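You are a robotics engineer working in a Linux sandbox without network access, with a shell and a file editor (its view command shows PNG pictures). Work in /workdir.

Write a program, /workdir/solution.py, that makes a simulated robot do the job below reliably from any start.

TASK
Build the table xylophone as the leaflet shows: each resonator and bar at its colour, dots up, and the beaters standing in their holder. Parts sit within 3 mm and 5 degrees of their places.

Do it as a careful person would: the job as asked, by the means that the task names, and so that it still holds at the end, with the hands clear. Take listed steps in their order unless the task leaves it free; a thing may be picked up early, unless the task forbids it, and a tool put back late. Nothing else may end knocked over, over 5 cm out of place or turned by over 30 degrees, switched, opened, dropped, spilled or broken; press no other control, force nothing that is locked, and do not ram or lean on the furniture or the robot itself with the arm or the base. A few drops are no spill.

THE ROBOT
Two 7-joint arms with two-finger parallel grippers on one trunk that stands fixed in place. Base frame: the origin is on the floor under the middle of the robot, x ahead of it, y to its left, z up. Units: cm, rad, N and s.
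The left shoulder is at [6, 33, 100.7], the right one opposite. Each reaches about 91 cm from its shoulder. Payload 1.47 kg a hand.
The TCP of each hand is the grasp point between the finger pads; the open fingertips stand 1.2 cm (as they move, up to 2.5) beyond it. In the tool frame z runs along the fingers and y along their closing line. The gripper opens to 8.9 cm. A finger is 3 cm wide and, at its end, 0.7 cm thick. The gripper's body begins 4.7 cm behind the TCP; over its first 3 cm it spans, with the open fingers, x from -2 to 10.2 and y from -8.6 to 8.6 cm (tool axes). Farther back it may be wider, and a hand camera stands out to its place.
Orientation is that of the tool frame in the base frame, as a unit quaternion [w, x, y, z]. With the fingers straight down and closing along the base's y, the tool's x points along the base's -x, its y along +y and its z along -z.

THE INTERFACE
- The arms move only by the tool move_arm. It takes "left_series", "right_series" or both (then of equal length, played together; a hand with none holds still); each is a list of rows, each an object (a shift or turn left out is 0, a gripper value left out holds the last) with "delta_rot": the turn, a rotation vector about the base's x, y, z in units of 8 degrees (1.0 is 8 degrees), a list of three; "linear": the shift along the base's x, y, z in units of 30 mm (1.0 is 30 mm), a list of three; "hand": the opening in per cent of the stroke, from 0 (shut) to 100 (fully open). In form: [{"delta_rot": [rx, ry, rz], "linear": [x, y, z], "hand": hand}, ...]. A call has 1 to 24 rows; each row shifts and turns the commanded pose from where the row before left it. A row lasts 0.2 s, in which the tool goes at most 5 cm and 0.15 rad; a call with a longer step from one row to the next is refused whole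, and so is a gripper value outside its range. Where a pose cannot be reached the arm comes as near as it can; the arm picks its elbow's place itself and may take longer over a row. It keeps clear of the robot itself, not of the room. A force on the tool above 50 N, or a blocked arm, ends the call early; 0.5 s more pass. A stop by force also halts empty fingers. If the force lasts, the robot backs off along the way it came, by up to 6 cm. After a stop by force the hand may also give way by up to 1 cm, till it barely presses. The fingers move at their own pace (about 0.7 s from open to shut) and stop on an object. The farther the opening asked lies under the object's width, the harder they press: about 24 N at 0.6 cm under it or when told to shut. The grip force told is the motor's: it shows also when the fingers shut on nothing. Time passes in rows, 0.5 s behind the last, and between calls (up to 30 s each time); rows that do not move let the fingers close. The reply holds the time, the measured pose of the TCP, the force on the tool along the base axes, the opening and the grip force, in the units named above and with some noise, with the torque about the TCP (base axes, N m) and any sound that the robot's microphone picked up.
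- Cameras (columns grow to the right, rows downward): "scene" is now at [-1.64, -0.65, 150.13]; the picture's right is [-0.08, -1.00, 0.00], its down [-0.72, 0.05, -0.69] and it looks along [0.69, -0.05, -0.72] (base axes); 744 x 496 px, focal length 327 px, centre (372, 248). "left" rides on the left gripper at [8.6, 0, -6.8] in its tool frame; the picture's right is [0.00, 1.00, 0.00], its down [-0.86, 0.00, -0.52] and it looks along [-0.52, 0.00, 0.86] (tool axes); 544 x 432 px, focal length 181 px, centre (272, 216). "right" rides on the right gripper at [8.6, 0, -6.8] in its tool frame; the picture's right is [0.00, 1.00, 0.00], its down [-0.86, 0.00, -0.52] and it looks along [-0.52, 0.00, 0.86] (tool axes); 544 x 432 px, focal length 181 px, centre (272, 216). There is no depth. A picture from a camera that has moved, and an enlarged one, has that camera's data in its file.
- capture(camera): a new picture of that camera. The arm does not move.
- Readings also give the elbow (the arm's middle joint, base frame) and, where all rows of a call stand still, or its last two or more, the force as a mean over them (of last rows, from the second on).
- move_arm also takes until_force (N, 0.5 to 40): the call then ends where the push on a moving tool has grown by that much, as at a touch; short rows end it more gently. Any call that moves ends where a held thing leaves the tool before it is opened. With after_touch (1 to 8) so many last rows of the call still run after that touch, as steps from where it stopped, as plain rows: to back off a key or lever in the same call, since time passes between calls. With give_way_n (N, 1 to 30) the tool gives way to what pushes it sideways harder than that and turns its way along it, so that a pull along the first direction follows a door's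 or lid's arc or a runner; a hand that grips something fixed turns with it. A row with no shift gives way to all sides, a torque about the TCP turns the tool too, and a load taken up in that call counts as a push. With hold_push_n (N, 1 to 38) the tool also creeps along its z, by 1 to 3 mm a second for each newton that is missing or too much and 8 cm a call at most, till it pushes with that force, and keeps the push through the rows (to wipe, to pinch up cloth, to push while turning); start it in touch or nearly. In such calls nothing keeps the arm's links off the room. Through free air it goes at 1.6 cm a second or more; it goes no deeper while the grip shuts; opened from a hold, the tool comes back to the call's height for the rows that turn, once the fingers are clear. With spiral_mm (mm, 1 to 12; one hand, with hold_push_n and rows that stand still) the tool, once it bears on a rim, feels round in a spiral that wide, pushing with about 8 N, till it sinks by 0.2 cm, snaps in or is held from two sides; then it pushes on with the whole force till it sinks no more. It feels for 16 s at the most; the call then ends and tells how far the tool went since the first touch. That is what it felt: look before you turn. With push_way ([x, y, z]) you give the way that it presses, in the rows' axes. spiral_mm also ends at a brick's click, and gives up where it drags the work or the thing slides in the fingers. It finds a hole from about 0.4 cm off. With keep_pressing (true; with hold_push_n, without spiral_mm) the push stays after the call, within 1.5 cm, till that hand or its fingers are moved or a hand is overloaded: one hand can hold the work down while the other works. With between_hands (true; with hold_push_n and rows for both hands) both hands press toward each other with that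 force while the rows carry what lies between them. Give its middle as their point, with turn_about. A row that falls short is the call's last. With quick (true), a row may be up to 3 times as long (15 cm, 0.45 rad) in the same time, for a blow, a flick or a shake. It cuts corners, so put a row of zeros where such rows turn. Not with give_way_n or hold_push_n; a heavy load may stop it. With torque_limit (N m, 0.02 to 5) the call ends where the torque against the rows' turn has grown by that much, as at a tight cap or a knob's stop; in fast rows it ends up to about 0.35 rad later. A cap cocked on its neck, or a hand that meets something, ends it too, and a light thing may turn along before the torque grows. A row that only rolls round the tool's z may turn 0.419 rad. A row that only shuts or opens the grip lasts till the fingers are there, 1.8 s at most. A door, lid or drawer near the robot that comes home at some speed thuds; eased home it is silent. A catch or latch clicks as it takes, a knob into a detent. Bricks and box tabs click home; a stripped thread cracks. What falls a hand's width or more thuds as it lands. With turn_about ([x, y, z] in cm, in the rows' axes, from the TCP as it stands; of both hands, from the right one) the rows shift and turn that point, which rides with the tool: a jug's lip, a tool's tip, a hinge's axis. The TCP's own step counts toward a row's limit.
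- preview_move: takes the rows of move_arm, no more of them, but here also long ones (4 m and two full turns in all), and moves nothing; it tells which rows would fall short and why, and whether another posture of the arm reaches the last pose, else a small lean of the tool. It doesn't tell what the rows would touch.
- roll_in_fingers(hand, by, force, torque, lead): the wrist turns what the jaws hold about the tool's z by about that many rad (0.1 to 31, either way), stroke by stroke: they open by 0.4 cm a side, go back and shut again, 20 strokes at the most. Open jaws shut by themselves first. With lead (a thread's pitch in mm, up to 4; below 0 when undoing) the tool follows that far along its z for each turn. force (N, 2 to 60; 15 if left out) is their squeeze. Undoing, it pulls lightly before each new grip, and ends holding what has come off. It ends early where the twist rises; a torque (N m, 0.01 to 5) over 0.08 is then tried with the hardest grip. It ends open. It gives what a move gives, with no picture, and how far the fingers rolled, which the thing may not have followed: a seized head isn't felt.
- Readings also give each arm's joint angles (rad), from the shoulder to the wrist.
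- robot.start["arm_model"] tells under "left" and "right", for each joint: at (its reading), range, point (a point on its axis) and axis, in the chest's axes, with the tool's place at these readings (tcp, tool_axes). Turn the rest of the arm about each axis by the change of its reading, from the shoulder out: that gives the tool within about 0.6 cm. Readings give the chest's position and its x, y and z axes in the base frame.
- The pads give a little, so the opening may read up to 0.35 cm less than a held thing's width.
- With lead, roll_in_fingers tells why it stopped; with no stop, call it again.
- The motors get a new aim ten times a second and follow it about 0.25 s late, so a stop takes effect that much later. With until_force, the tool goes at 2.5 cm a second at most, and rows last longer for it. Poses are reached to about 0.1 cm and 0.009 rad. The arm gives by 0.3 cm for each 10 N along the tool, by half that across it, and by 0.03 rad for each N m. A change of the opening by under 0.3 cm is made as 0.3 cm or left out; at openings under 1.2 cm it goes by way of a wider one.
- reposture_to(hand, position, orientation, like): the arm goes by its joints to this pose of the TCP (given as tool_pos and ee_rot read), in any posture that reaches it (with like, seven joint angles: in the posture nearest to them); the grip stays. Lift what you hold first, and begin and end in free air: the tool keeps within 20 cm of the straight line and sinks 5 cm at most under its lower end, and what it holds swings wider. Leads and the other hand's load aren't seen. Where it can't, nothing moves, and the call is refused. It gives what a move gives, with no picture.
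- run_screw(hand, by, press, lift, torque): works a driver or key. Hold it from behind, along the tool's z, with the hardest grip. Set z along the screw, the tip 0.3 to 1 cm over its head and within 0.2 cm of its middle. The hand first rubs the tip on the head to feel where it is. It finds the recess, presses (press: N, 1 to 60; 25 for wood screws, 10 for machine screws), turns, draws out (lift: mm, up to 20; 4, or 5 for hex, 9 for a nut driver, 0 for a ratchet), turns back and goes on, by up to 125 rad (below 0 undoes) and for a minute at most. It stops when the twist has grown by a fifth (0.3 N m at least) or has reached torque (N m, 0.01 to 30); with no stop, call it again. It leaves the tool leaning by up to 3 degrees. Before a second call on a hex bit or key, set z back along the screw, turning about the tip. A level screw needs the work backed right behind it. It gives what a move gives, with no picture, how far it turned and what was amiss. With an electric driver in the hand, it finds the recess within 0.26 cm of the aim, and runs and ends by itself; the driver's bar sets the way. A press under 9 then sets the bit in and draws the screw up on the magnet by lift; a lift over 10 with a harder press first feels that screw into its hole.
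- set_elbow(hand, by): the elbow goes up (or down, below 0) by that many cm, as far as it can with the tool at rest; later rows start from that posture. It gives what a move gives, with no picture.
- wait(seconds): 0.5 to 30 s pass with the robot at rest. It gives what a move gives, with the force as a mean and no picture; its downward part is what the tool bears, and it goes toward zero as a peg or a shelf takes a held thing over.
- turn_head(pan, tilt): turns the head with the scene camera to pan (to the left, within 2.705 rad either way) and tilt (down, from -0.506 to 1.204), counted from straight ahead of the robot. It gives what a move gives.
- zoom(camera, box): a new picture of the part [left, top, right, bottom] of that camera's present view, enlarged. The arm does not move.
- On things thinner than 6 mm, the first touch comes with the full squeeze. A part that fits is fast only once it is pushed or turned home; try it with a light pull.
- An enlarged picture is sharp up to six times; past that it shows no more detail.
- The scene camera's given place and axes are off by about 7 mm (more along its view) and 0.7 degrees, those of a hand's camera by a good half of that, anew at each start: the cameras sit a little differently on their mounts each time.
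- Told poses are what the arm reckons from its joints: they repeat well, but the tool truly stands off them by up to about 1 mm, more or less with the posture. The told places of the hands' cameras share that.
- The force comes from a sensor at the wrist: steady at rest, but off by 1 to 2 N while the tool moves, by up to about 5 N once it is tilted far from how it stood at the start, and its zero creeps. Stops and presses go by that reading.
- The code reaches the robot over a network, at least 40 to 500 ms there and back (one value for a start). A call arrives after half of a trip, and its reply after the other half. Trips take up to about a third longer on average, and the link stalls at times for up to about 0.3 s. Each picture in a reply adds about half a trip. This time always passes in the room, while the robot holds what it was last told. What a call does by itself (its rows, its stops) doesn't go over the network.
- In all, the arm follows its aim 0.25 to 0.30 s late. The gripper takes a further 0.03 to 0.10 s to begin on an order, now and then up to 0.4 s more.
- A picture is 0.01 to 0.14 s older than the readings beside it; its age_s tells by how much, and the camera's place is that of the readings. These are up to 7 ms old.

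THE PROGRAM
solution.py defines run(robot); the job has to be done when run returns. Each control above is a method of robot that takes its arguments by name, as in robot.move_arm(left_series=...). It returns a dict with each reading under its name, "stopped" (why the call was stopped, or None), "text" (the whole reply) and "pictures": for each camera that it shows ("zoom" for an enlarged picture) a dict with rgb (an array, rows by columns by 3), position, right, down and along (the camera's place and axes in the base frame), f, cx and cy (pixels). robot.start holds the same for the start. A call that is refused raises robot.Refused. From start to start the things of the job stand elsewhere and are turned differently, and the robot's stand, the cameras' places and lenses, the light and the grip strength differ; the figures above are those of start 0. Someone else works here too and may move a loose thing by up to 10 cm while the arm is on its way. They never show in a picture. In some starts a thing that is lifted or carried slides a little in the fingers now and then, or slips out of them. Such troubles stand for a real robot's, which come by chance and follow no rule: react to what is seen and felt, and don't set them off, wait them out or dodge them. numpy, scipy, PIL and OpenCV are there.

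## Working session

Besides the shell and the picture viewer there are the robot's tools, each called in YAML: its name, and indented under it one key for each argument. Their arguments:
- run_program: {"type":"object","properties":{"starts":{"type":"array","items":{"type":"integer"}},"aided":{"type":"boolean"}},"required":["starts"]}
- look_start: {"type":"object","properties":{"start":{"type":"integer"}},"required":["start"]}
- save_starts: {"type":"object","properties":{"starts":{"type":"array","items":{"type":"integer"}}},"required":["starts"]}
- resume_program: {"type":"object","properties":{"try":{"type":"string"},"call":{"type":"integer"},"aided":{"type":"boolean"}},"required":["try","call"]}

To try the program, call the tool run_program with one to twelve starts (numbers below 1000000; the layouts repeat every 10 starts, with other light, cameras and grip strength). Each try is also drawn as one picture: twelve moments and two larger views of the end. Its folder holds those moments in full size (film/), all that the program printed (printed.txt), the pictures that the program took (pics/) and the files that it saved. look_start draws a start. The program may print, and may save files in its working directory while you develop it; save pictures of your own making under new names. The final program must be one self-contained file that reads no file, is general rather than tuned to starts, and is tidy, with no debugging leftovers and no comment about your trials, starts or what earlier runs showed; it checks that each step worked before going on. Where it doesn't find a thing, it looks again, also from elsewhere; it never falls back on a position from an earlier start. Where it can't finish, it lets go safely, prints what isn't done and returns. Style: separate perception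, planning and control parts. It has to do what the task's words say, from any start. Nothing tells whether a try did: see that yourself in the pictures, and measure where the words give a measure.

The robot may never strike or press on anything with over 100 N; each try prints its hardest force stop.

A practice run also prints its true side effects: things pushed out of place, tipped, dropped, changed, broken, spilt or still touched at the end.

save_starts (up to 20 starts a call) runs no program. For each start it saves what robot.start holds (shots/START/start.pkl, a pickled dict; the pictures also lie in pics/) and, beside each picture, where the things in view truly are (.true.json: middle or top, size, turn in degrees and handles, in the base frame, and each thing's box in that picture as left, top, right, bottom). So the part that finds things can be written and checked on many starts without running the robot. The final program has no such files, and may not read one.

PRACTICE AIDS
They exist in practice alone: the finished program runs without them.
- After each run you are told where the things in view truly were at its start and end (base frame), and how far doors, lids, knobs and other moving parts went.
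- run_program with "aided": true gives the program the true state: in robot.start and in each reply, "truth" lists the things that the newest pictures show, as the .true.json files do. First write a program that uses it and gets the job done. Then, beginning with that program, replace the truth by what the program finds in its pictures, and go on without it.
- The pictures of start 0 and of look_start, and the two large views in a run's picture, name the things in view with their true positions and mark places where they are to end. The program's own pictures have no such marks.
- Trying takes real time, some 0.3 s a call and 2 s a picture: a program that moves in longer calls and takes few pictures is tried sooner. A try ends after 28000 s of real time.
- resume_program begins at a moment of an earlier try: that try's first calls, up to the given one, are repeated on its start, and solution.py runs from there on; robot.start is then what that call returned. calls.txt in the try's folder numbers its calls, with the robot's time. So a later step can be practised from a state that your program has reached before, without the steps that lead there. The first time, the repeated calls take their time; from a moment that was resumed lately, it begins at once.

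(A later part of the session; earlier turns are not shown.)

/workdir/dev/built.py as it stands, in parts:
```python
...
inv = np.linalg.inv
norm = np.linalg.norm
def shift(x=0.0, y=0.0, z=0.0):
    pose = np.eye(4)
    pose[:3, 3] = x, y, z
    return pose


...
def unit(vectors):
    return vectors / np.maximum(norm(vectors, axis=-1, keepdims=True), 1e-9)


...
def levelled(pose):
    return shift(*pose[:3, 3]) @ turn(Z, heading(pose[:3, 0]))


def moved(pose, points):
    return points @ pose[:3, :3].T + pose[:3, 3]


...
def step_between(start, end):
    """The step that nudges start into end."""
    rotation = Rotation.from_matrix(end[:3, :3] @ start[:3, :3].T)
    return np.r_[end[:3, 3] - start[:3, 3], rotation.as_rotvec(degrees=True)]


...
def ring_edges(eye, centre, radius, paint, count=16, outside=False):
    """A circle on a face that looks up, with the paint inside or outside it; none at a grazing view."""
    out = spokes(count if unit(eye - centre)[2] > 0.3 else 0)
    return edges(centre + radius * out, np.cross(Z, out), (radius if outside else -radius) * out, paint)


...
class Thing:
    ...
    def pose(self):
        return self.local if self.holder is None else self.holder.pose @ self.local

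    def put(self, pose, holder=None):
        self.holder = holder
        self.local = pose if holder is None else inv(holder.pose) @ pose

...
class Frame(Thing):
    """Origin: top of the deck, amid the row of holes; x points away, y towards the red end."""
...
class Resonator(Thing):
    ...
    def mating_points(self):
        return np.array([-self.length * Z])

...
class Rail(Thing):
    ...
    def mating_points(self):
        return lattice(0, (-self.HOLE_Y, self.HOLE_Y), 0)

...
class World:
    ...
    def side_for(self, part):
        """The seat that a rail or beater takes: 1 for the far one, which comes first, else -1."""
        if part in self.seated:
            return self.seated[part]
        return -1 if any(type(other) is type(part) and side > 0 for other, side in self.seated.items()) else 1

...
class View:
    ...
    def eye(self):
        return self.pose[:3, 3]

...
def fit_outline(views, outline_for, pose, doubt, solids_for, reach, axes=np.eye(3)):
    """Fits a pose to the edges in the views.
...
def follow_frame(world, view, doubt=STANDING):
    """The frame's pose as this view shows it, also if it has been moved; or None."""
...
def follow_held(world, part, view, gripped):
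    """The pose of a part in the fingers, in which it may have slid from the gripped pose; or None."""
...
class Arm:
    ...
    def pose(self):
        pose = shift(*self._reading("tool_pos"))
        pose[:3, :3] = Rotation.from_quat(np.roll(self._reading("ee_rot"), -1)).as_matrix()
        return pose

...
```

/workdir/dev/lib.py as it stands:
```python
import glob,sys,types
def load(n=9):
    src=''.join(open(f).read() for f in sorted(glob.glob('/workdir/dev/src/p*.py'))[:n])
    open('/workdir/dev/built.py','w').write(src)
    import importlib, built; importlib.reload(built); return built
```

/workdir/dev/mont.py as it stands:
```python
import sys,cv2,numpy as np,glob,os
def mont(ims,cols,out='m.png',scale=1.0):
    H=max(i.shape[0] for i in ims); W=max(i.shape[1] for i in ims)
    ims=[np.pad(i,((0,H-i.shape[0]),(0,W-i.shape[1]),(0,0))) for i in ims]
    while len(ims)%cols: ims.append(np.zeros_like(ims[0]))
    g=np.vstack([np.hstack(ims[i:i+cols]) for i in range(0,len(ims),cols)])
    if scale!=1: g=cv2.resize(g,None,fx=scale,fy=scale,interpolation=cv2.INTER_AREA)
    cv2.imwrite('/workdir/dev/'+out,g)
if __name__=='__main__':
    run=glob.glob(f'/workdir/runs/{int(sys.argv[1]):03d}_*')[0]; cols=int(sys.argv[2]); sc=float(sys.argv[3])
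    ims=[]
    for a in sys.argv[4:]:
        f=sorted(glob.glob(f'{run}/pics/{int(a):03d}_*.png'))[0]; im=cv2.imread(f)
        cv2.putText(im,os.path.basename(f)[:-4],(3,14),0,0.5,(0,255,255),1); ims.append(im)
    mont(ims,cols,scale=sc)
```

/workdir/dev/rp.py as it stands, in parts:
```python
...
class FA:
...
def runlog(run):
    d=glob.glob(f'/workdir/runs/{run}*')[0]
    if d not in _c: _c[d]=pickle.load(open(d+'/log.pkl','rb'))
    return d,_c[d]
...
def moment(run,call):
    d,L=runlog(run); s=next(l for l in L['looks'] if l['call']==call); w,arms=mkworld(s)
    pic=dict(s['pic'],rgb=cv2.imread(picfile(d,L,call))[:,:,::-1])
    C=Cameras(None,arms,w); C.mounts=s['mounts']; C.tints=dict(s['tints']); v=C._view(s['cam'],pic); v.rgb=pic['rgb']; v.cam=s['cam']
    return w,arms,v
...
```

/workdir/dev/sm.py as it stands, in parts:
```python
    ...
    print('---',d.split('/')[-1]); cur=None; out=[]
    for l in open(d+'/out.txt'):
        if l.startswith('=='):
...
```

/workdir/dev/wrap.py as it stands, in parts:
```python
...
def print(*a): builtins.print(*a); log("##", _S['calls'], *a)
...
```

View /workdir/dev/m.png

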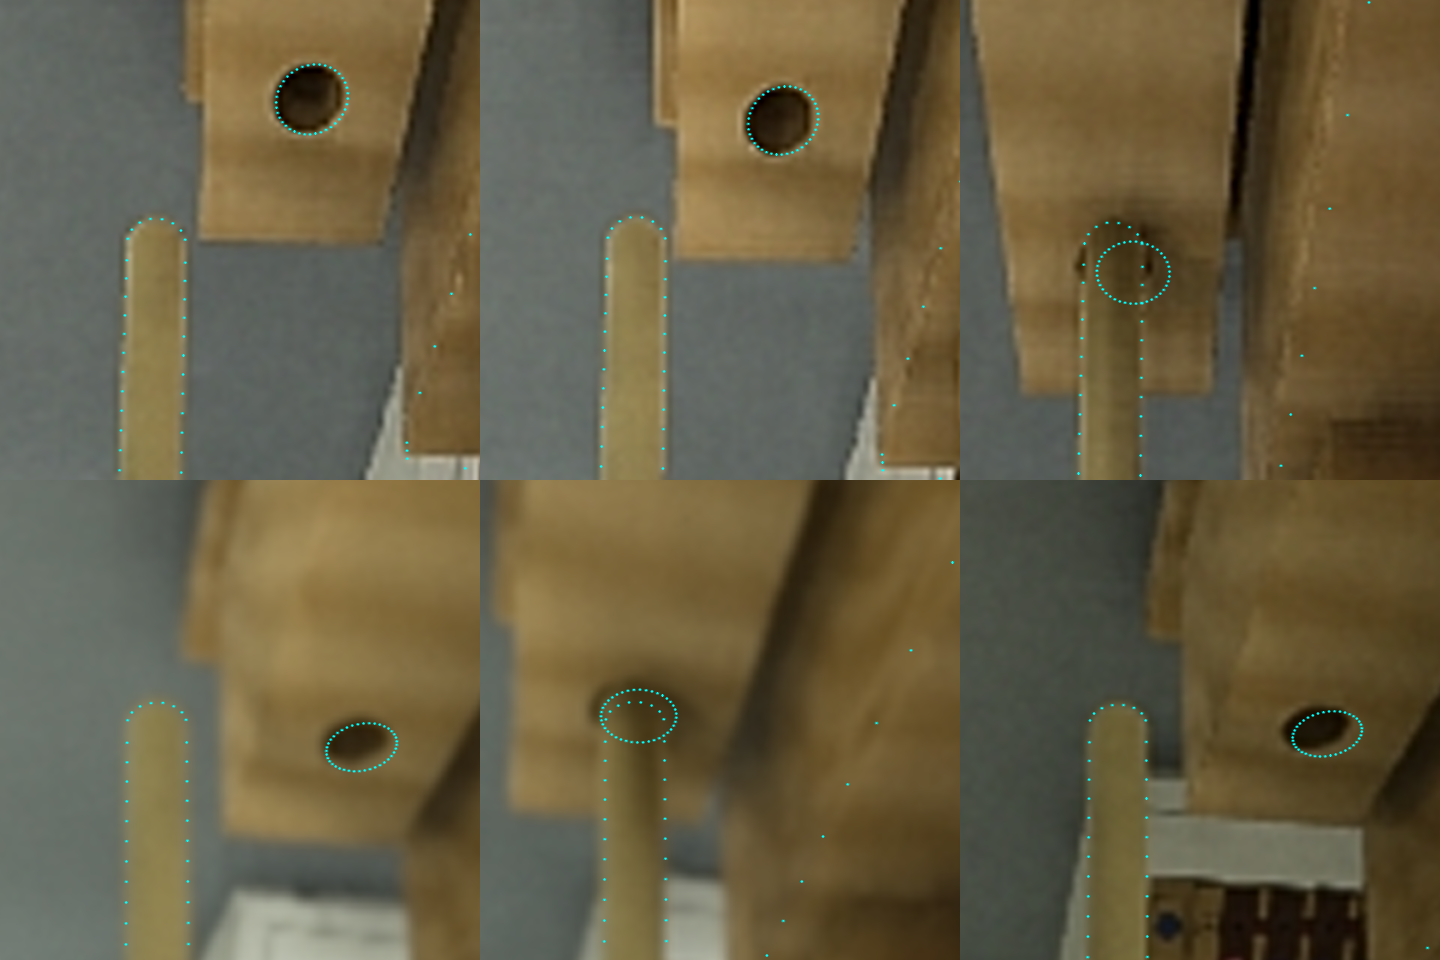

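```bash
cd /workdir/dev; export OMP_NUM_THREADS=1; cat > t21.py <<'E'
from rp import *
import re
def hole(w,v,side):
    p=levelled(w.frame.pose); c=w.frame.HOLDER_HOLE*(side,1,1)
    at=moved(w.frame.pose,c); ray=unit(at-v.eye); z=w.table_height+Frame.HEIGHT+c[2]
    g=shift(*(at+ray*(z-at[2])/ray[2]))
    f=fit_outline([v],lambda eye:ring_edges(eye,np.zeros(3),0.5,'dark',40),g,(.5,.5,1e-3,1e-3,1e-3,1e-3),lambda p,v:[],0.4)
    return f
for r in sys.argv[1:]:
    d,L=runlog(r); lines=open(d+'/out.txt').read().split('\n'); looks={l['call']:l for l in L['looks']}; g=None; rows=[]
    for i,l in enumerate(lines):
        if l.startswith('=='): g=None; bt='beater' in l and 'STAGE' not in l; n=0; 
        m=re.match(r' *(\d+) t\d+ move . n24 .* G ',l)
        if not m or not bt: continue
        c=int(m.group(1)); before=max(k for k in looks if k<c); after=min(k for k in looks if k>c); n+=1
        w,a,v=moment(r,before); p=next(b for b in w.beaters if b.holder in a.values()); arm=p.holder
        if g is None: g=p.local
        if n>3 and 'stopped' in l: continue
        hp=follow_held(w,p,v,arm.pose@g); loc=inv(arm.pose)@hp
        w.frame.put(follow_frame(w,v)); f=hole(w,v,w.side_for(p))
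        a2=FA(looks[after]['read'],arm.hand); tip=moved(a2.pose@loc,p.mating_points())[0]
        az=unit(f.pose[:3,3]-v.eye); e=tip-f.pose[:3,3]; fw=unit(az*(1,1,0))
        print(r,c,'IN  ' if e[2]<-1 else 'miss',np.array([e@fw,e@np.cross(Z,fw),e[2]]),'slope %.2f'%(norm(az[:2])/-az[2]),'n',f.count,'slide',step_between(np.eye(4),inv(g)@loc)[[0,2,4]])
E
python3 t21.py 018_start21 018_start23 018_start24 018_start26 018_start27 016_start22 | cut -c5-
```

```text
start21 474 miss [-0.16 -0.02  0.06] slope 1.25 n 40 slide [ 0.01 -0.17 -0.44]
start21 482 IN   [-0.11 -0.03 -4.84] slope 1.23 n 40 slide [ 0.02 -0.2  -0.7 ]
start21 527 miss [ 0.09  0.12 -0.01] slope 1.58 n 40 slide [-0.03  0.05  0.55]
start21 535 miss [0.38 0.19 0.07] slope 1.51 n 40 slide [-0.02  0.05  0.22]
start21 544 miss [0.32 0.19 0.08] slope 1.52 n 40 slide [-0.01  0.06 -0.01]
start21 569 IN   [ 0.11  0.01 -4.92] slope 1.51 n 40 slide [ 0.01 -0.11 -0.58]
start23 497 miss [0.03 0.02 0.03] slope 1.23 n 40 slide [-0.   -0.01 -0.25]
start23 507 miss [-0.19 -0.04  0.03] slope 1.21 n 40 slide [ 0.02 -0.02 -0.85]
start23 514 miss [-0.06  0.15  0.  ] slope 1.20 n 40 slide [ 0.03 -0.04 -0.95]
start23 625 miss [-0.28  0.    0.02] slope 0.99 n 40 slide [-0.    0.   -0.13]
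start23 633 miss [-0.1   0.02  0.01] slope 0.96 n 40 slide [ 0.   -0.03 -0.3 ]
start23 641 miss [-0.   -0.14  0.01] slope 0.97 n 40 slide [ 0.01 -0.01 -0.44]
start23 748 miss [-0.29  0.04  0.06] slope 0.98 n 40 slide [-0.01  0.03  0.03]
start23 755 miss [-0.47  0.12  0.07] slope 0.98 n 40 slide [ 0.01  0.02 -0.34]
start23 763 miss [-0.25  0.04  0.02] slope 0.95 n 40 slide [ 0.   -0.01 -0.4 ]
start23 874 miss [-0.15 -0.04 -0.05] slope 1.66 n 40 slide [-0.02 -0.09  0.48]
start23 885 miss [-0.17 -0.05 -0.02] slope 1.63 n 40 slide [-0.02 -0.05  0.26]
start23 892 miss [-0.04  0.05 -0.06] slope 1.64 n 40 slide [-0.01 -0.09  0.2 ]
start23 1011 miss [-0.27  0.06  0.07] slope 0.83 n 40 slide [-0.02  0.02  0.27]
start23 1019 miss [-0.23 -0.01  0.07] slope 0.83 n 37 slide [-0.    0.01  0.11]
start23 1027 miss [-0.41  0.09  0.08] slope 0.81 n 39 slide [ 0.    0.   -0.16]
start23 1140 miss [-0.18  0.03  0.02] slope 0.89 n 40 slide [-0.03 -0.01  0.36]
start23 1148 miss [-0.46 -0.03  0.02] slope 0.87 n 38 slide [-0.02 -0.03  0.07]
start23 1156 miss [-0.27 -0.11 -0.01] slope 0.86 n 40 slide [-0.01 -0.04 -0.19]
start23 1263 miss [-0.3  -0.01  0.01] slope 1.17 n 40 slide [-0.01 -0.11 -0.24]
start23 1271 miss [-0.35 -0.05  0.04] slope 1.17 n 40 slide [ 0.01 -0.07 -0.53]
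start23 1280 miss [-0.57 -0.    0.06] slope 1.13 n 40 slide [ 0.02 -0.07 -0.71]
start23 1390 miss [-0.12 -0.01  0.08] slope 1.27 n 40 slide [-0.03 -0.07  0.19]
start23 1399 IN   [-0.17 -0.11 -4.84] slope 1.26 n 40 slide [-0.02 -0.05 -0.1 ]
start23 1443 miss [-0.16  0.02  0.11] slope 1.35 n 40 slide [-0.03  0.08  0.71]
start23 1452 miss [-0.15 -0.12  0.1 ] slope 1.34 n 40 slide [-0.02  0.07  0.56]
start23 1459 miss [-0.15  0.01  0.01] slope 1.34 n 40 slide [-0.01  0.01  0.24]
start23 1567 IN   [-0.4  -0.04 -4.62] slope 0.96 n 40 slide [-0.02  0.    0.35]
start24 478 miss [-0.01  0.19 -0.12] slope 1.31 n 40 slide [ 0.   -0.14 -0.3 ]
start24 486 miss [ 0.1   0.16 -0.14] slope 1.27 n 40 slide [ 0.   -0.14 -0.41]
start24 494 miss [-0.04 -0.05 -0.21] slope 1.27 n 40 slide [ 0.   -0.21 -0.52]
start24 604 miss [-0.27  0.13 -0.24] slope 1.03 n 40 slide [ 0.02 -0.24 -0.84]
start24 612 IN   [ 0.26 -0.12 -3.41] slope 1.02 n 40 slide [ 0.03 -0.14 -1.22]
start24 638 miss [ 0.06 -0.1   0.09] slope 0.79 n 15 slide [-0.01  0.01  0.17]
start24 646 miss [-0.45 -0.01  0.08] slope 0.77 n 23 slide [-0.01  0.01  0.17]
start24 654 miss [-0.3  -0.13  0.06] slope 0.78 n 23 slide [-0.    0.    0.01]
start24 783 miss [-0.3   0.01  0.05] slope 1.59 n 40 slide [-0.01  0.05  0.2 ]
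start24 790 miss [-0.01  0.04  0.  ] slope 1.59 n 40 slide [-0.    0.02 -0.05]
start24 798 IN   [ 0.17 -0.09 -5.03] slope 1.59 n 40 slide [-0.   -0.05 -0.13]
start26 509 miss [-0.27  0.07  0.02] slope 0.80 n 40 slide [-0.03  0.01  0.56]
start26 518 miss [-0.18  0.08  0.02] slope 0.79 n 40 slide [-0.03  0.01  0.25]
start26 526 miss [-0.33  0.17  0.01] slope 0.79 n 40 slide [-0.02 -0.02 -0.09]
start26 634 miss [-0.08  0.09 -0.01] slope 1.18 n 40 slide [-0.01  0.12  0.42]
start26 642 IN   [-0.   -0.08 -4.92] slope 1.18 n 40 slide [-0.01  0.06  0.02]
start26 688 IN   [-0.29  0.06 -4.74] slope 1.17 n 40 slide [-0.02  0.    0.17]
start27 437 miss [-0.41  0.01 -0.1 ] slope 0.88 n 40 slide [-0.04 -0.22  0.36]
start27 445 miss [-0.05 -0.   -0.06] slope 0.87 n 40 slide [-0.02 -0.17 -0.02]
start27 453 IN   [ 0.31 -0.27 -5.14] slope 0.87 n 40 slide [-0.02 -0.26 -0.17]
start22 454 IN   [ 0.03 -0.05 -4.93] slope 1.27 n 40 slide [ 0.01 -0.12 -0.47]
```

```bash
cd /workdir/dev; ls; wc -l src/*; cat src/p1_geometry* src/p2_things*
```

```text
b1.py
b2.py
b3.py
b4.py
b5.py
b6.py
b7.py
ba.pkl
built.py
c1.py
cal.pkl
data.py
e1.py
e2.py
e3.py
e4.py
e5.py
e6.py
e7.py
ed.py
k2.py
k3.py
kin.py
lay.pkl
lib.py
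m.png
m1.png
m2.png
meas.py
mk.py
mont.py
o1
o2
rp.py
sm.py
src
src_v1
sv.py
t1.py
t10.py
t11.py
t12.py
t13.py
t14.py
t15.py
t16.py
t17.py
t18.py
t19.py
t2.py
t20.py
t21.py
t3.py
t4.py
t5.py
t6.py
t7.py
t8.py
t9.py
viz.py
wrap.py
xlib.py
  150 src/p1_geometry.py
  381 src/p2_things.py
  350 src/p3_perception.py
  372 src/p4_planning.py
  151 src/p5_control.py
  330 src/p6_job.py
 1734 total
"""Builds the table xylophone: resonators, pin rails, bars, then the beaters.

Units are cm, degrees (rad for joints) and N. A pose is a 4x4 matrix.
Parts of this file: geometry, models of the things, perception, planning, control, the job.
"""
from collections import namedtuple
from contextlib import suppress
from functools import lru_cache
from itertools import product

import cv2
import numpy as np
from scipy.optimize import least_squares
from scipy.spatial.transform import Rotation

# ======================================================================================
# Geometry
# ======================================================================================

X, Y, Z = np.eye(3)
inv = np.linalg.inv
norm = np.linalg.norm


def shift(x=0.0, y=0.0, z=0.0):
    pose = np.eye(4)
    pose[:3, 3] = x, y, z
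    return pose


def turn(axis, degrees=1.0):
    """The turn about an axis through the origin; the axis' length multiplies the angle."""
    pose = np.eye(4)
    pose[:3, :3] = cv2.Rodrigues(np.radians(degrees) * np.asarray(axis, float))[0]
    return pose


def unit(vectors):
    return vectors / np.maximum(norm(vectors, axis=-1, keepdims=True), 1e-9)


def heading(vector):
    return np.degrees(np.arctan2(vector[1], vector[0]))


def raised(pose, by):
    return shift(z=by) @ pose


def levelled(pose):
    return shift(*pose[:3, 3]) @ turn(Z, heading(pose[:3, 0]))


def moved(pose, points):
    return points @ pose[:3, :3].T + pose[:3, 3]


def nudged(pose, step):
    """The pose shifted by step[:3] and turned on the spot by the rotation vector step[3:]."""
    result = turn(step[3:]) @ pose
    result[:3, 3] = pose[:3, 3] + step[:3]
    return result


def step_between(start, end):
    """The step that nudges start into end."""
    rotation = Rotation.from_matrix(end[:3, :3] @ start[:3, :3].T)
    return np.r_[end[:3, 3] - start[:3, 3], rotation.as_rotvec(degrees=True)]


def gap_between(start, end):
    """Distance and angle between two poses."""
    step = step_between(start, end)
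    return norm(step[:3]), norm(step[3:])


def poses_along(waypoints, length, angle):
    """Poses from the first waypoint to the last, at most a length and an angle apart."""
    poses = [waypoints[0]]
    for start, end in zip(waypoints, waypoints[1:]):
        step = step_between(start, end)
        count = int(np.ceil(max(norm(step[:3]) / length, norm(step[3:]) / angle, 1e-3)))
        poses += [nudged(start, step * (i + 1) / count) for i in range(count)]
    return poses


Solid = namedtuple("Solid", "pose half round")


def box(xs, ys, zs):
    limits = np.array([xs, ys, zs], float)
    return Solid(shift(*limits.mean(axis=1)), np.ptp(limits, axis=1) / 2, False)


def cylinder(radius, zs, x=0.0, y=0.0):
    return box((x - radius, x + radius), (y - radius, y + radius), zs)._replace(round=True)


def posed(pose, solids, grow=0.0):
    return [Solid(pose @ solid.pose, solid.half + grow, solid.round) for solid in solids]


def skin(solid, spacing):
    """Points all over the surface of a solid."""
    counts = np.ceil(2 * solid.half / spacing).astype(int) + 1
    grid = np.array(list(product(*[np.linspace(-1, 1, count) for count in counts])))
    grid = grid[np.abs(grid).max(axis=1) == 1]
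    if solid.round:
        grid[:, :2] = unit(grid[:, :2]) * np.abs(grid[:, :2]).max(axis=1, keepdims=True)
    return moved(solid.pose, grid * solid.half)


class Solids:
    """Boxes and cylinders that answer for many points at once."""

    def __init__(self, solids):
        poses = np.array([solid.pose for solid in solids])
        self.centres, self.axes = poses[:, :3, 3], poses[:, :3, :3]
        self.halves = np.array([solid.half for solid in solids])
        self.round = np.array([solid.round for solid in solids])

    def _beyond(self, points, which):
        local = np.abs((points[None] - self.centres[which, None]) @ self.axes[which])
        is_round = self.round[which]
        local[is_round, :, 0] = np.hypot(local[is_round, :, 0], local[is_round, :, 1])
        local[is_round, :, 1] = -1e3
        beyond = local - self.halves[which, None]
        return norm(np.maximum(beyond, 0), axis=2) + np.minimum(beyond.max(axis=2), 0)

    def distance(self, points, limit):
        """Distance of each point from the nearest solid, at most limit; negative inside."""
        middle = (points.min(axis=0) + points.max(axis=0)) / 2
        radius = norm(points - middle, axis=1).max()
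        near = np.flatnonzero(self._beyond(middle[None], slice(None))[:, 0] < radius + limit)
        return self._beyond(points, near).min(axis=0, initial=limit)

    def hide(self, eye, points):
        """Which points a solid hides from the eye."""
        origin = (eye - self.centres[:, None]) @ self.axes
        ray = (points - eye) @ self.axes + 1e-9
        half = self.halves[:, None]
        middle, width = -origin / ray, np.abs(half / ray)
        square = (ray[..., :2] ** 2).sum(axis=2)
        nearest = -(origin[..., :2] * ray[..., :2]).sum(axis=2) / square
        chord = nearest ** 2 - ((origin[..., :2] ** 2).sum(axis=2) - half[..., 0] ** 2) / square
        middle[self.round, :, :2] = nearest[self.round, :, None]
        width[self.round, :, :2] = (np.sign(chord) * np.sqrt(np.abs(chord)))[self.round, :, None]
        enter, leave = (middle - width).max(axis=2), (middle + width).min(axis=2)
        return ((enter < leave) & (enter < 1) & (leave > 0)).any(axis=0)


# ======================================================================================
# Models of the things
# ======================================================================================

COLOURS = ("red", "orange", "yellow", "green", "teal", "blue", "purple", "pink")

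# Hue and its tolerance, then the ranges of saturation and of brightness (the table's is 1).
PAINTS = {
    "red": (3, 9, 0.62, 1.0, 0.2, 9.0),
    "orange": (26, 8, 0.68, 1.0, 0.3, 9.0),
    "yellow": (51, 9, 0.66, 1.0, 0.3, 9.0),
    "green": (122, 22, 0.35, 1.0, 0.2, 9.0),
    "teal": (180, 16, 0.4, 1.0, 0.2, 9.0),
    "blue": (219, 14, 0.42, 1.0, 0.2, 9.0),
    "purple": (267, 18, 0.35, 1.0, 0.14, 9.0),
    "pink": (343, 20, 0.2, 0.54, 0.28, 9.0),
    "wood": (41, 8, 0.28, 0.62, 0.55, 9.0),
    "rosewood": (22, 11, 0.3, 0.65, 0.2, 1.1),
    "felt": (0, 9, 0.45, 0.8, 0.25, 1.3),
    "grey": (0, 180, 0.0, 0.18, 0.35, 9.0),
    "dark": (0, 180, 0.0, 1.0, 0.0, 0.35),
}
PAINT_NAMES = list(PAINTS)

# A point of an outline; inward leads from it to the middle of the painted patch.
EDGE = np.dtype([("point", float, 3), ("along", float, 3), ("inward", float, 3), ("paint", int)])
# Points that show a paint (or, unless present, anything else) where their normals face the eye.
Patch = namedtuple("Patch", "points normals paint present")


def edges(points, along, inward, paint):
    result = np.empty(len(points), EDGE)
    result["point"], result["along"], result["inward"] = points, along, inward
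    result["paint"] = PAINT_NAMES.index(paint)
    return result


def moved_edges(pose, outline):
    result = outline.copy()
    result["point"] = moved(pose, outline["point"])
    for field in ("along", "inward"):
        result[field] = outline[field] @ pose[:3, :3].T
    return result


def spokes(count):
    angles = (np.arange(count) + 0.5) * 2 * np.pi / count
    return np.c_[np.cos(angles), np.sin(angles), np.zeros(count)]


def lattice(xs, ys, zs):
    return np.array(list(product(*map(np.atleast_1d, (xs, ys, zs)))), float)


def line_edges(start, end, inward, paint, spacing=0.5):
    count = max(int(norm(end - start) / spacing), 3)
    shares = np.linspace(0, 1, count + 2)[1:-1, None]
    return edges(start + shares * (end - start), unit(end - start), inward, paint)


def ring_edges(eye, centre, radius, paint, count=16, outside=False):
    """A circle on a face that looks up, with the paint inside or outside it; none at a grazing view."""
    out = spokes(count if unit(eye - centre)[2] > 0.3 else 0)
    return edges(centre + radius * out, np.cross(Z, out), (radius if outside else -radius) * out, paint)


def silhouette(eye, solid, paint, spacing=0.5):
    """The outline of a solid as the eye sees it."""
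    eye, half, found = moved(inv(solid.pose), eye), solid.half, []
    if solid.round:
        radius, out = half[0], spokes(int(12 * half[0] / spacing))
        for side in (-1, 1):
            rim = out[(out @ eye > radius) != (side * eye[2] > half[2])]
            points = radius * rim + side * half[2] * Z
            found.append(edges(points, np.cross(Z, rim), -points, paint))
            if norm(eye[:2]) > 1.05 * radius:
                angle = np.arctan2(eye[1], eye[0]) + side * np.arccos(radius / norm(eye[:2]))
                flank = radius * np.array([np.cos(angle), np.sin(angle), 0])
                found.append(line_edges(flank - half * Z, flank + half * Z, -flank, paint, spacing))
    else:
        for axis, first, second in product(range(3), (-1, 1), (-1, 1)):
            signs = np.roll([0, first, second], axis)
            if (signs * eye > half).sum() == 1:
                reach = half * (signs == 0)
                found.append(line_edges(signs * half - reach, signs * half + reach, -signs * half, paint, spacing))
    return moved_edges(solid.pose, np.concatenate(found or [np.empty(0, EDGE)]))


def ball_edges(eye, radius, paint):
    towards, sine = unit(eye), radius / norm(eye)
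    across = unit(np.cross(towards, np.eye(3)[np.abs(towards).argmin()]))
    out = spokes(32) @ np.array([across, np.cross(towards, across), towards])
    points = radius * (sine * towards + np.sqrt(1 - sine ** 2) * out)
    return edges(points, np.cross(towards, out), -points, paint)


class Thing:
    """A rigid thing whose pose is kept relative to its holder: None, the frame or an arm.

    Each kind gives its solids, its outline, the patches that tell it from other things, a
    key point with its paint, and its rests: how it can lie on a table at height zero.
    A part also gives its twists: the turns about its z that leave it as it was; its entry:
    how far above its seat it begins to engage; and its drop: from how high it may be let go.
    """

    seated_doubt, seated_gap, hold = (0.3, 0.3, 0.05, 0.2, 0.2, 2.0), 0.28, 0.8

    def __init__(self, name, kind=None):
        self.name, self.kind, self.holder, self.local = name, kind or name, None, None

    @property
    def pose(self):
        return self.local if self.holder is None else self.holder.pose @ self.local

    def put(self, pose, holder=None):
        self.holder = holder
        self.local = pose if holder is None else inv(holder.pose) @ pose

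    def forget(self):
        self.holder = self.local = None

    def like(self, pose, model):
        """Of all the poses that look the same as pose, the one nearest to the model."""
        relative = inv(pose) @ model
        angle = np.degrees(np.arctan2(relative[1, 0] - relative[0, 1], relative[0, 0] + relative[1, 1]))
        period = 360 / len(self.twists)
        return pose @ turn(Z, angle if period < 90 else period * round(angle / period))


class Frame(Thing):
    """Origin: top of the deck, amid the row of holes; x points away, y towards the red end."""

    HEIGHT, SPACING, DOT_X = 9.44, 4.2, 2.5
    POSTS = ((5.66, 17.39), (3.84, -17.39))
    HOLDER_HOLE, HOLDER_DEPTH = np.array([3.6, -21.1, -3.0]), 5.0

    def __init__(self):
        super().__init__("frame")
        self.deck = box((-7.38, 7.38), (-19.0, 19.0), (-0.62, 0))
        self.solids = [self.deck, box((-7.3, 7.3), (-18.6, 18.6), (-8.3, -0.62)),
                       box((-7.8, 7.8), (-23.0, 19.4), (-self.HEIGHT, -8.3)),
                       box((-6.0, 6.0), (-22.6, -19.6), (-8.3, self.HOLDER_HOLE[2]))]
        self.solids += [cylinder(0.3, (0, 1.28), side * x, y) for x, y in self.POSTS for side in (-1, 1)]
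        self.patches = [Patch(lattice((-self.DOT_X, self.DOT_X), self.slot(k), 0), Z, colour, True)
                        for k, colour in enumerate(COLOURS)]
        self.patches.append(Patch(lattice((-6.8, 6.8), np.linspace(-18, 18, 7), 0), Z, "wood", True))
        self.key = np.array([self.DOT_X, self.slot(4), 0]), COLOURS[4]
        self.rests, self.twists = [shift(z=self.HEIGHT)], (0,)
        self.leaflet_space = posed(shift(12.5) @ turn(Y, 12), [box((0, 25), (-30, 30), (0, 32))])

    @classmethod
    def slot(cls, index):
        return (3.5 - index) * cls.SPACING

    def outline(self, eye):
        found = [silhouette(eye, self.deck, "wood", 1.0)]
        for side in (-1, 1):
            found.append(ring_edges(eye, self.HOLDER_HOLE * (side, 1, 1), 0.5, "dark", 40))
            found += [ring_edges(eye, np.array([side * self.DOT_X, self.slot(k), 0]), 0.5, colour)
                      for k, colour in enumerate(COLOURS)]
        return np.concatenate(found)


class Resonator(Thing):
    """Origin: middle of the collar's top; z points up."""

    LENGTHS = (8.2, 7.3, 6.5, 6.1, 5.4, 4.8, 4.3, 4.0)
    RADIUS, TUBE, MOUTH, COLLAR = 1.74, 1.4, 1.26, 1.4
    held_doubt = (0.3, 0.1, 0.3, 0.3, 0.5, 0.3)

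    def __init__(self, index):
        super().__init__(f"{COLOURS[index]} resonator")
        self.index, self.colour, self.length = index, COLOURS[index], self.LENGTHS[index]
        self.solids = [cylinder(self.RADIUS, (-self.COLLAR, -0.06)), cylinder(self.TUBE, (-self.length, -self.COLLAR))]
        out = spokes(16)
        self.patches = [Patch(1.5 * out, Z, self.colour, True), Patch(0.8 * out, Z, self.colour, False),
                        Patch(self.RADIUS * out - 0.3 * Z, out, self.colour, True),
                        Patch(self.RADIUS * out - 1.1 * Z, out, self.colour, True),
                        Patch(2.4 * out + 0.8 * Z, None, self.colour, False),
                        Patch(self.TUBE * out - (self.length - 0.5) * Z, out, "grey", True)]
        self.key = np.array([1.6, 0, -0.3]), self.colour
        slope = np.degrees(np.arctan2(self.RADIUS - self.TUBE, self.length - self.COLLAR))
        self.rests = [shift(z=self.length), shift(z=self.RADIUS + 0.08) @ turn(Y, slope - 90)]
        self.twists, self.yaws, self.entry = range(0, 360, 10), (0,), self.length - self.COLLAR
        self.drop = min(self.entry - 0.8, 2.6)

    def mating_points(self):
        return np.array([-self.length * Z])

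    def outline(self, eye):
        return np.concatenate([silhouette(eye, self.solids[0], self.colour, 0.3),
                               silhouette(eye, self.solids[1], "grey"),
                               ring_edges(eye, np.zeros(3), self.MOUTH, self.colour, 32, outside=True)])


class Rail(Thing):
    """Origin: middle of the underside; y runs along it."""

    HALF_LENGTH, HALF_WIDTH, WOOD, FELT, TOP = 18.4, 0.8, 1.7, 1.85, 4.08
    HOLE_Y, PIN_SPACING, PIN = 17.415, 4.206, 0.2
    held_doubt = (0.3, 0.1, 0.2, 0.2, 1.0, 1.0)

    def __init__(self, number):
        super().__init__(f"pin rail {number + 1}", "pin rail")
        self.solids = [box((-self.HALF_WIDTH, self.HALF_WIDTH), (-self.HALF_LENGTH, self.HALF_LENGTH), (0, self.WOOD)),
                       box((-0.74, 0.74), (-16.6, 16.6), (self.WOOD, self.FELT))]
        self.solids += [cylinder(self.PIN, (self.FELT, self.TOP), y=(k - 3.5) * self.PIN_SPACING) for k in range(8)]
        ys = np.arange(-3, 4) * self.PIN_SPACING
        self.patches = [Patch(lattice(0, np.r_[ys, -16, 16], self.FELT), Z, "felt", True),
                        Patch(lattice((-0.55, 0.55), (-17.9, -17.1, 17.1, 17.9), self.WOOD), Z, "wood", True),
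                        Patch(lattice(0, (-19.2, 19.2), self.WOOD), Z, "felt", False)]
        self.patches += [Patch(lattice(side * self.HALF_WIDTH, ys * 1.4, 0.8), side * X, "wood", True) for side in (-1, 1)]
        self.key = self.FELT * Z, "felt"
        self.rests = [np.eye(4)]
        self.twists, self.yaws, self.entry, self.drop = (0, 180), (-15, 0, 15), 1.3, 0.15

    def mating_points(self):
        return lattice(0, (-self.HOLE_Y, self.HOLE_Y), 0)

    def outline(self, eye):
        wood = silhouette(eye, self.solids[0], "wood")
        beside_felt = (wood["point"][:, 2] > self.WOOD - 0.01) & (np.abs(wood["point"][:, 1]) < 16.7)
        found = [wood[~beside_felt], silhouette(eye, self.solids[1], "felt")]
        found += [silhouette(eye, pin, "grey", 0.4) for pin in self.solids[2:]]
        found += [ring_edges(eye, np.array([0, y, self.WOOD]), 0.37, "wood", outside=True)
                  for y in (-self.HOLE_Y, self.HOLE_Y)]
        return np.concatenate(found)


class Bar(Thing):
    """Origin: middle of the dot; x runs along it, away from the player."""

    HALF_WIDTH, THICKNESS, DOT = 1.6, 1.4, 1.17
    held_doubt = (0.3, 0.1, 0.2, 0.3, 1.5, 0.3)

    def __init__(self, index):
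        super().__init__(f"{COLOURS[index]} bar")
        self.index, self.colour = index, COLOURS[index]
        half = self.half_length = 10.0 - 0.4 * index
        self.hole_x = 0.552 * half
        self.solids = [box((-half, half), (-self.HALF_WIDTH, self.HALF_WIDTH), (-self.THICKNESS, 0))]
        xs = np.array([-half + 0.5, -0.72 * half, -2.2, 2.2, 0.72 * half, half - 0.5])
        self.patches = [Patch(0.92 * spokes(12), Z, self.colour, True),
                        Patch(lattice(xs, (-1.1, 1.1), 0), Z, "rosewood", True)]
        self.key = 0.92 * Y, self.colour
        self.rests = [shift(z=self.THICKNESS)]
        self.twists, self.yaws, self.entry, self.drop = (0,), range(-45, 46, 15), Rail.TOP - Rail.FELT, 0.45

    def mating_points(self):
        return lattice((-self.hole_x, self.hole_x), 0, -self.THICKNESS)

    def outline(self, eye):
        found = [silhouette(eye, self.solids[0], "rosewood", 0.3), ring_edges(eye, np.zeros(3), self.DOT, self.colour, 40)]
        found += [ring_edges(eye, side * self.hole_x * X, 0.33, "dark") for side in (-1, 1)]
        return np.concatenate(found)


class Beater(Thing):
    """Origin: middle of the ball; the stick runs down -z."""

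    BALL, STICK, LENGTH = 1.1, 0.4, 19.05
    held_doubt = (0.1, 0.1, 0.25, 0.4, 1.0, 0.1)
    seated_doubt, seated_gap, hold = (0.5, 0.5, 0.5, 2.0, 2.0, 1.0), 1.3, 2.5

    def __init__(self, number):
        super().__init__(f"beater {number + 1}", "beater")
        self.solids = [cylinder(self.STICK, (-self.LENGTH, -self.BALL)), cylinder(0.9, (-0.9, 0.9))]
        self.patches = [Patch(0.5 * np.r_[np.eye(3), -np.eye(3)], None, "blue", True),
                        Patch(lattice(0, 0, np.linspace(-18.3, -2.5, 16)), None, "wood", True),
                        Patch(lattice(0, (-1.1, 1.1), np.linspace(-18.3, -2.5, 8)), None, "wood", False)]
        self.key = np.zeros(3), "blue"
        slope = np.degrees(np.arcsin((self.BALL - self.STICK) / self.LENGTH))
        self.rests = [shift(z=self.BALL) @ turn(Y, slope - 90)]
        self.twists, self.yaws, self.entry, self.drop = np.arange(0, 360, 7.5), range(-80, 81, 20), Frame.HOLDER_DEPTH, 1.5

    def mating_points(self):
        return np.array([-self.LENGTH * Z])

    def outline(self, eye):
        return np.concatenate([silhouette(eye, self.solids[0], "wood", 0.3), ball_edges(eye, self.BALL, "blue")])


def finger_tip(width):
    """How far the fingertips stand beyond the TCP at an opening."""
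    return np.sqrt(5.5 ** 2 - (width / 2 - 0.9) ** 2) - 3.0


def link(start, end, depth, thickness):
    """A bar of the finger linkage between two points (y, z) of the tool frame."""
    start, end = np.r_[0, start], np.r_[0, end]
    pose = shift(*(start + end) / 2) @ turn(X, np.degrees(np.arctan2(*(end - start)[:0:-1])))
    return Solid(pose, np.array([depth, norm(end - start) + thickness, thickness]) / 2, False)


@lru_cache(maxsize=None)
def gripper(width):
    """The solids of the fingers and of the rest of the hand at an opening, in the tool frame."""
    tip, half = finger_tip(width), width / 2
    elbow = (half + 4.2 - 0.9 * (width / 8.9) ** 4, tip - 7.5)
    finger = [box((-1.5, 1.5), (half, half + 0.7), (tip - 5.0, tip)),
              box((-1.0, 1.0), (half + 0.7, half + 1.2), (tip - 4.0, tip - 0.9))]
    linkage = [link((half + 0.9, tip - 4.6), elbow, 2.8, 1.3), link(elbow, (4.5, -10.5), 2.0, 1.2),
               link((half + 0.9, tip - 4.8), (1.6, -7.5), 2.8, 1.2)]
    body = [box((-3.0, 3.0), (-5.1, 5.1), (-8.0, -4.7)), box((-3.75, 3.75), (-5.1, 5.1), (-15.0, -8.0)),
            box((-5.6, -3.2), (-2.0, 2.0), (-12.0, -8.4)), cylinder(4.5, (-26.0, -15.0)),
            box((3.7, 10.8), (-1.4, 1.4), (-12.0, -7.0))]
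    mirror = turn(Z, 180)
    return finger + posed(mirror, finger), linkage + posed(mirror, linkage) + body


def finger_outline(width):
    """The edges of the finger pads that the hand's own camera sees, in the tool frame."""
    tip, inner, outer = finger_tip(width) - 0.11, width / 2 + 0.03, width / 2 + 0.79
    lines = [((-1.48, inner, tip - 3.0), (-1.48, inner, tip - 0.2), (1, 1, 0)),
             ((-1.3, inner, tip), (1.3, inner, tip), (0, 1, -1)),
             ((1.48, inner + 0.1, tip), (1.48, outer - 0.15, tip), (-1, 0, -1)),
             ((1.48, outer, tip - 0.1), (1.48, outer, tip - 0.8), (-1, -1, 0))]
    return np.concatenate([line_edges(*np.array(line) * (1, side, 1), "dark", 0.15)
                           for line in lines for side in (-1, 1)])


class World:
    """All that is known about the table: its height and where each thing is."""

    def __init__(self):
        self.table_height, self.frame = None, Frame()
        self.resonators, self.bars = [Resonator(k) for k in range(8)], [Bar(k) for k in range(8)]
        self.rails, self.beaters = [Rail(0), Rail(1)], [Beater(0), Beater(1)]
        self.parts = self.resonators + self.rails + self.bars + self.beaters
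        self.seated = {}

    def loose(self):
        return [part for part in self.parts if part.local is not None and part.holder is None]

    def stand_frame(self, pose):
        self.frame.put(levelled(pose))
        self.table_height = pose[2, 3] - Frame.HEIGHT

    def note(self, part, pose):
        """Notes where a loose part lies. A bar's x is to point away, so that its letter reads right."""
        part.put(pose @ turn(Z, 180) if isinstance(part, Bar) and pose[0, 0] < 0 else pose)

    def note_seated(self, part, pose):
        self.seated[part] = self.side_for(part)
        part.put(pose, self.frame)

    def lost(self):
        return [part for part in self.parts if part.local is None]

    def solids(self, but=(), grow=0.0):
        things = [thing for thing in [self.frame] + self.parts if thing.local is not None and thing not in but]
        return [solid for thing in things for solid in posed(thing.pose, thing.solids, grow)]

    def obstacles(self, but=()):
        table = box((45, 115), (-150, 150), (self.table_height - 4, self.table_height))
        return Solids(self.solids(but) + posed(self.frame.pose, self.frame.leaflet_space) + [table])

    def side_for(self, part):
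        """The seat that a rail or beater takes: 1 for the far one, which comes first, else -1."""
        if part in self.seated:
            return self.seated[part]
        return -1 if any(type(other) is type(part) and side > 0 for other, side in self.seated.items()) else 1

    def seat(self, part):
        """The pose in which a part belongs on the frame."""
        frame, side = self.frame, self.side_for(part)
        if isinstance(part, Resonator):
            local = shift(0, frame.slot(part.index), part.COLLAR)
        elif isinstance(part, Rail):
            (x_red, y_red), (x_pink, y_pink) = frame.POSTS
            local = shift(side * (x_red + x_pink) / 2) @ turn(Z, -side * np.degrees(np.arctan2(x_red - x_pink, y_red - y_pink)))
        elif isinstance(part, Bar):
            pin = np.array([0, (3.5 - part.index) * Rail.PIN_SPACING, Rail.FELT])
            pins = [moved(rail.local, pin * (1, np.sign(rail.local[1, 1]), 1)) for rail in self.rails]
            near, far = sorted(pins, key=lambda point: point[0])
            local = shift(*(near + far)[:2] / 2, Rail.FELT + part.THICKNESS) @ turn(Z, heading(far - near))
        else:
            local = shift(*frame.HOLDER_HOLE * (side, 1, 1) + (part.LENGTH - frame.HOLDER_DEPTH) * Z)
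        return frame.pose @ local
```

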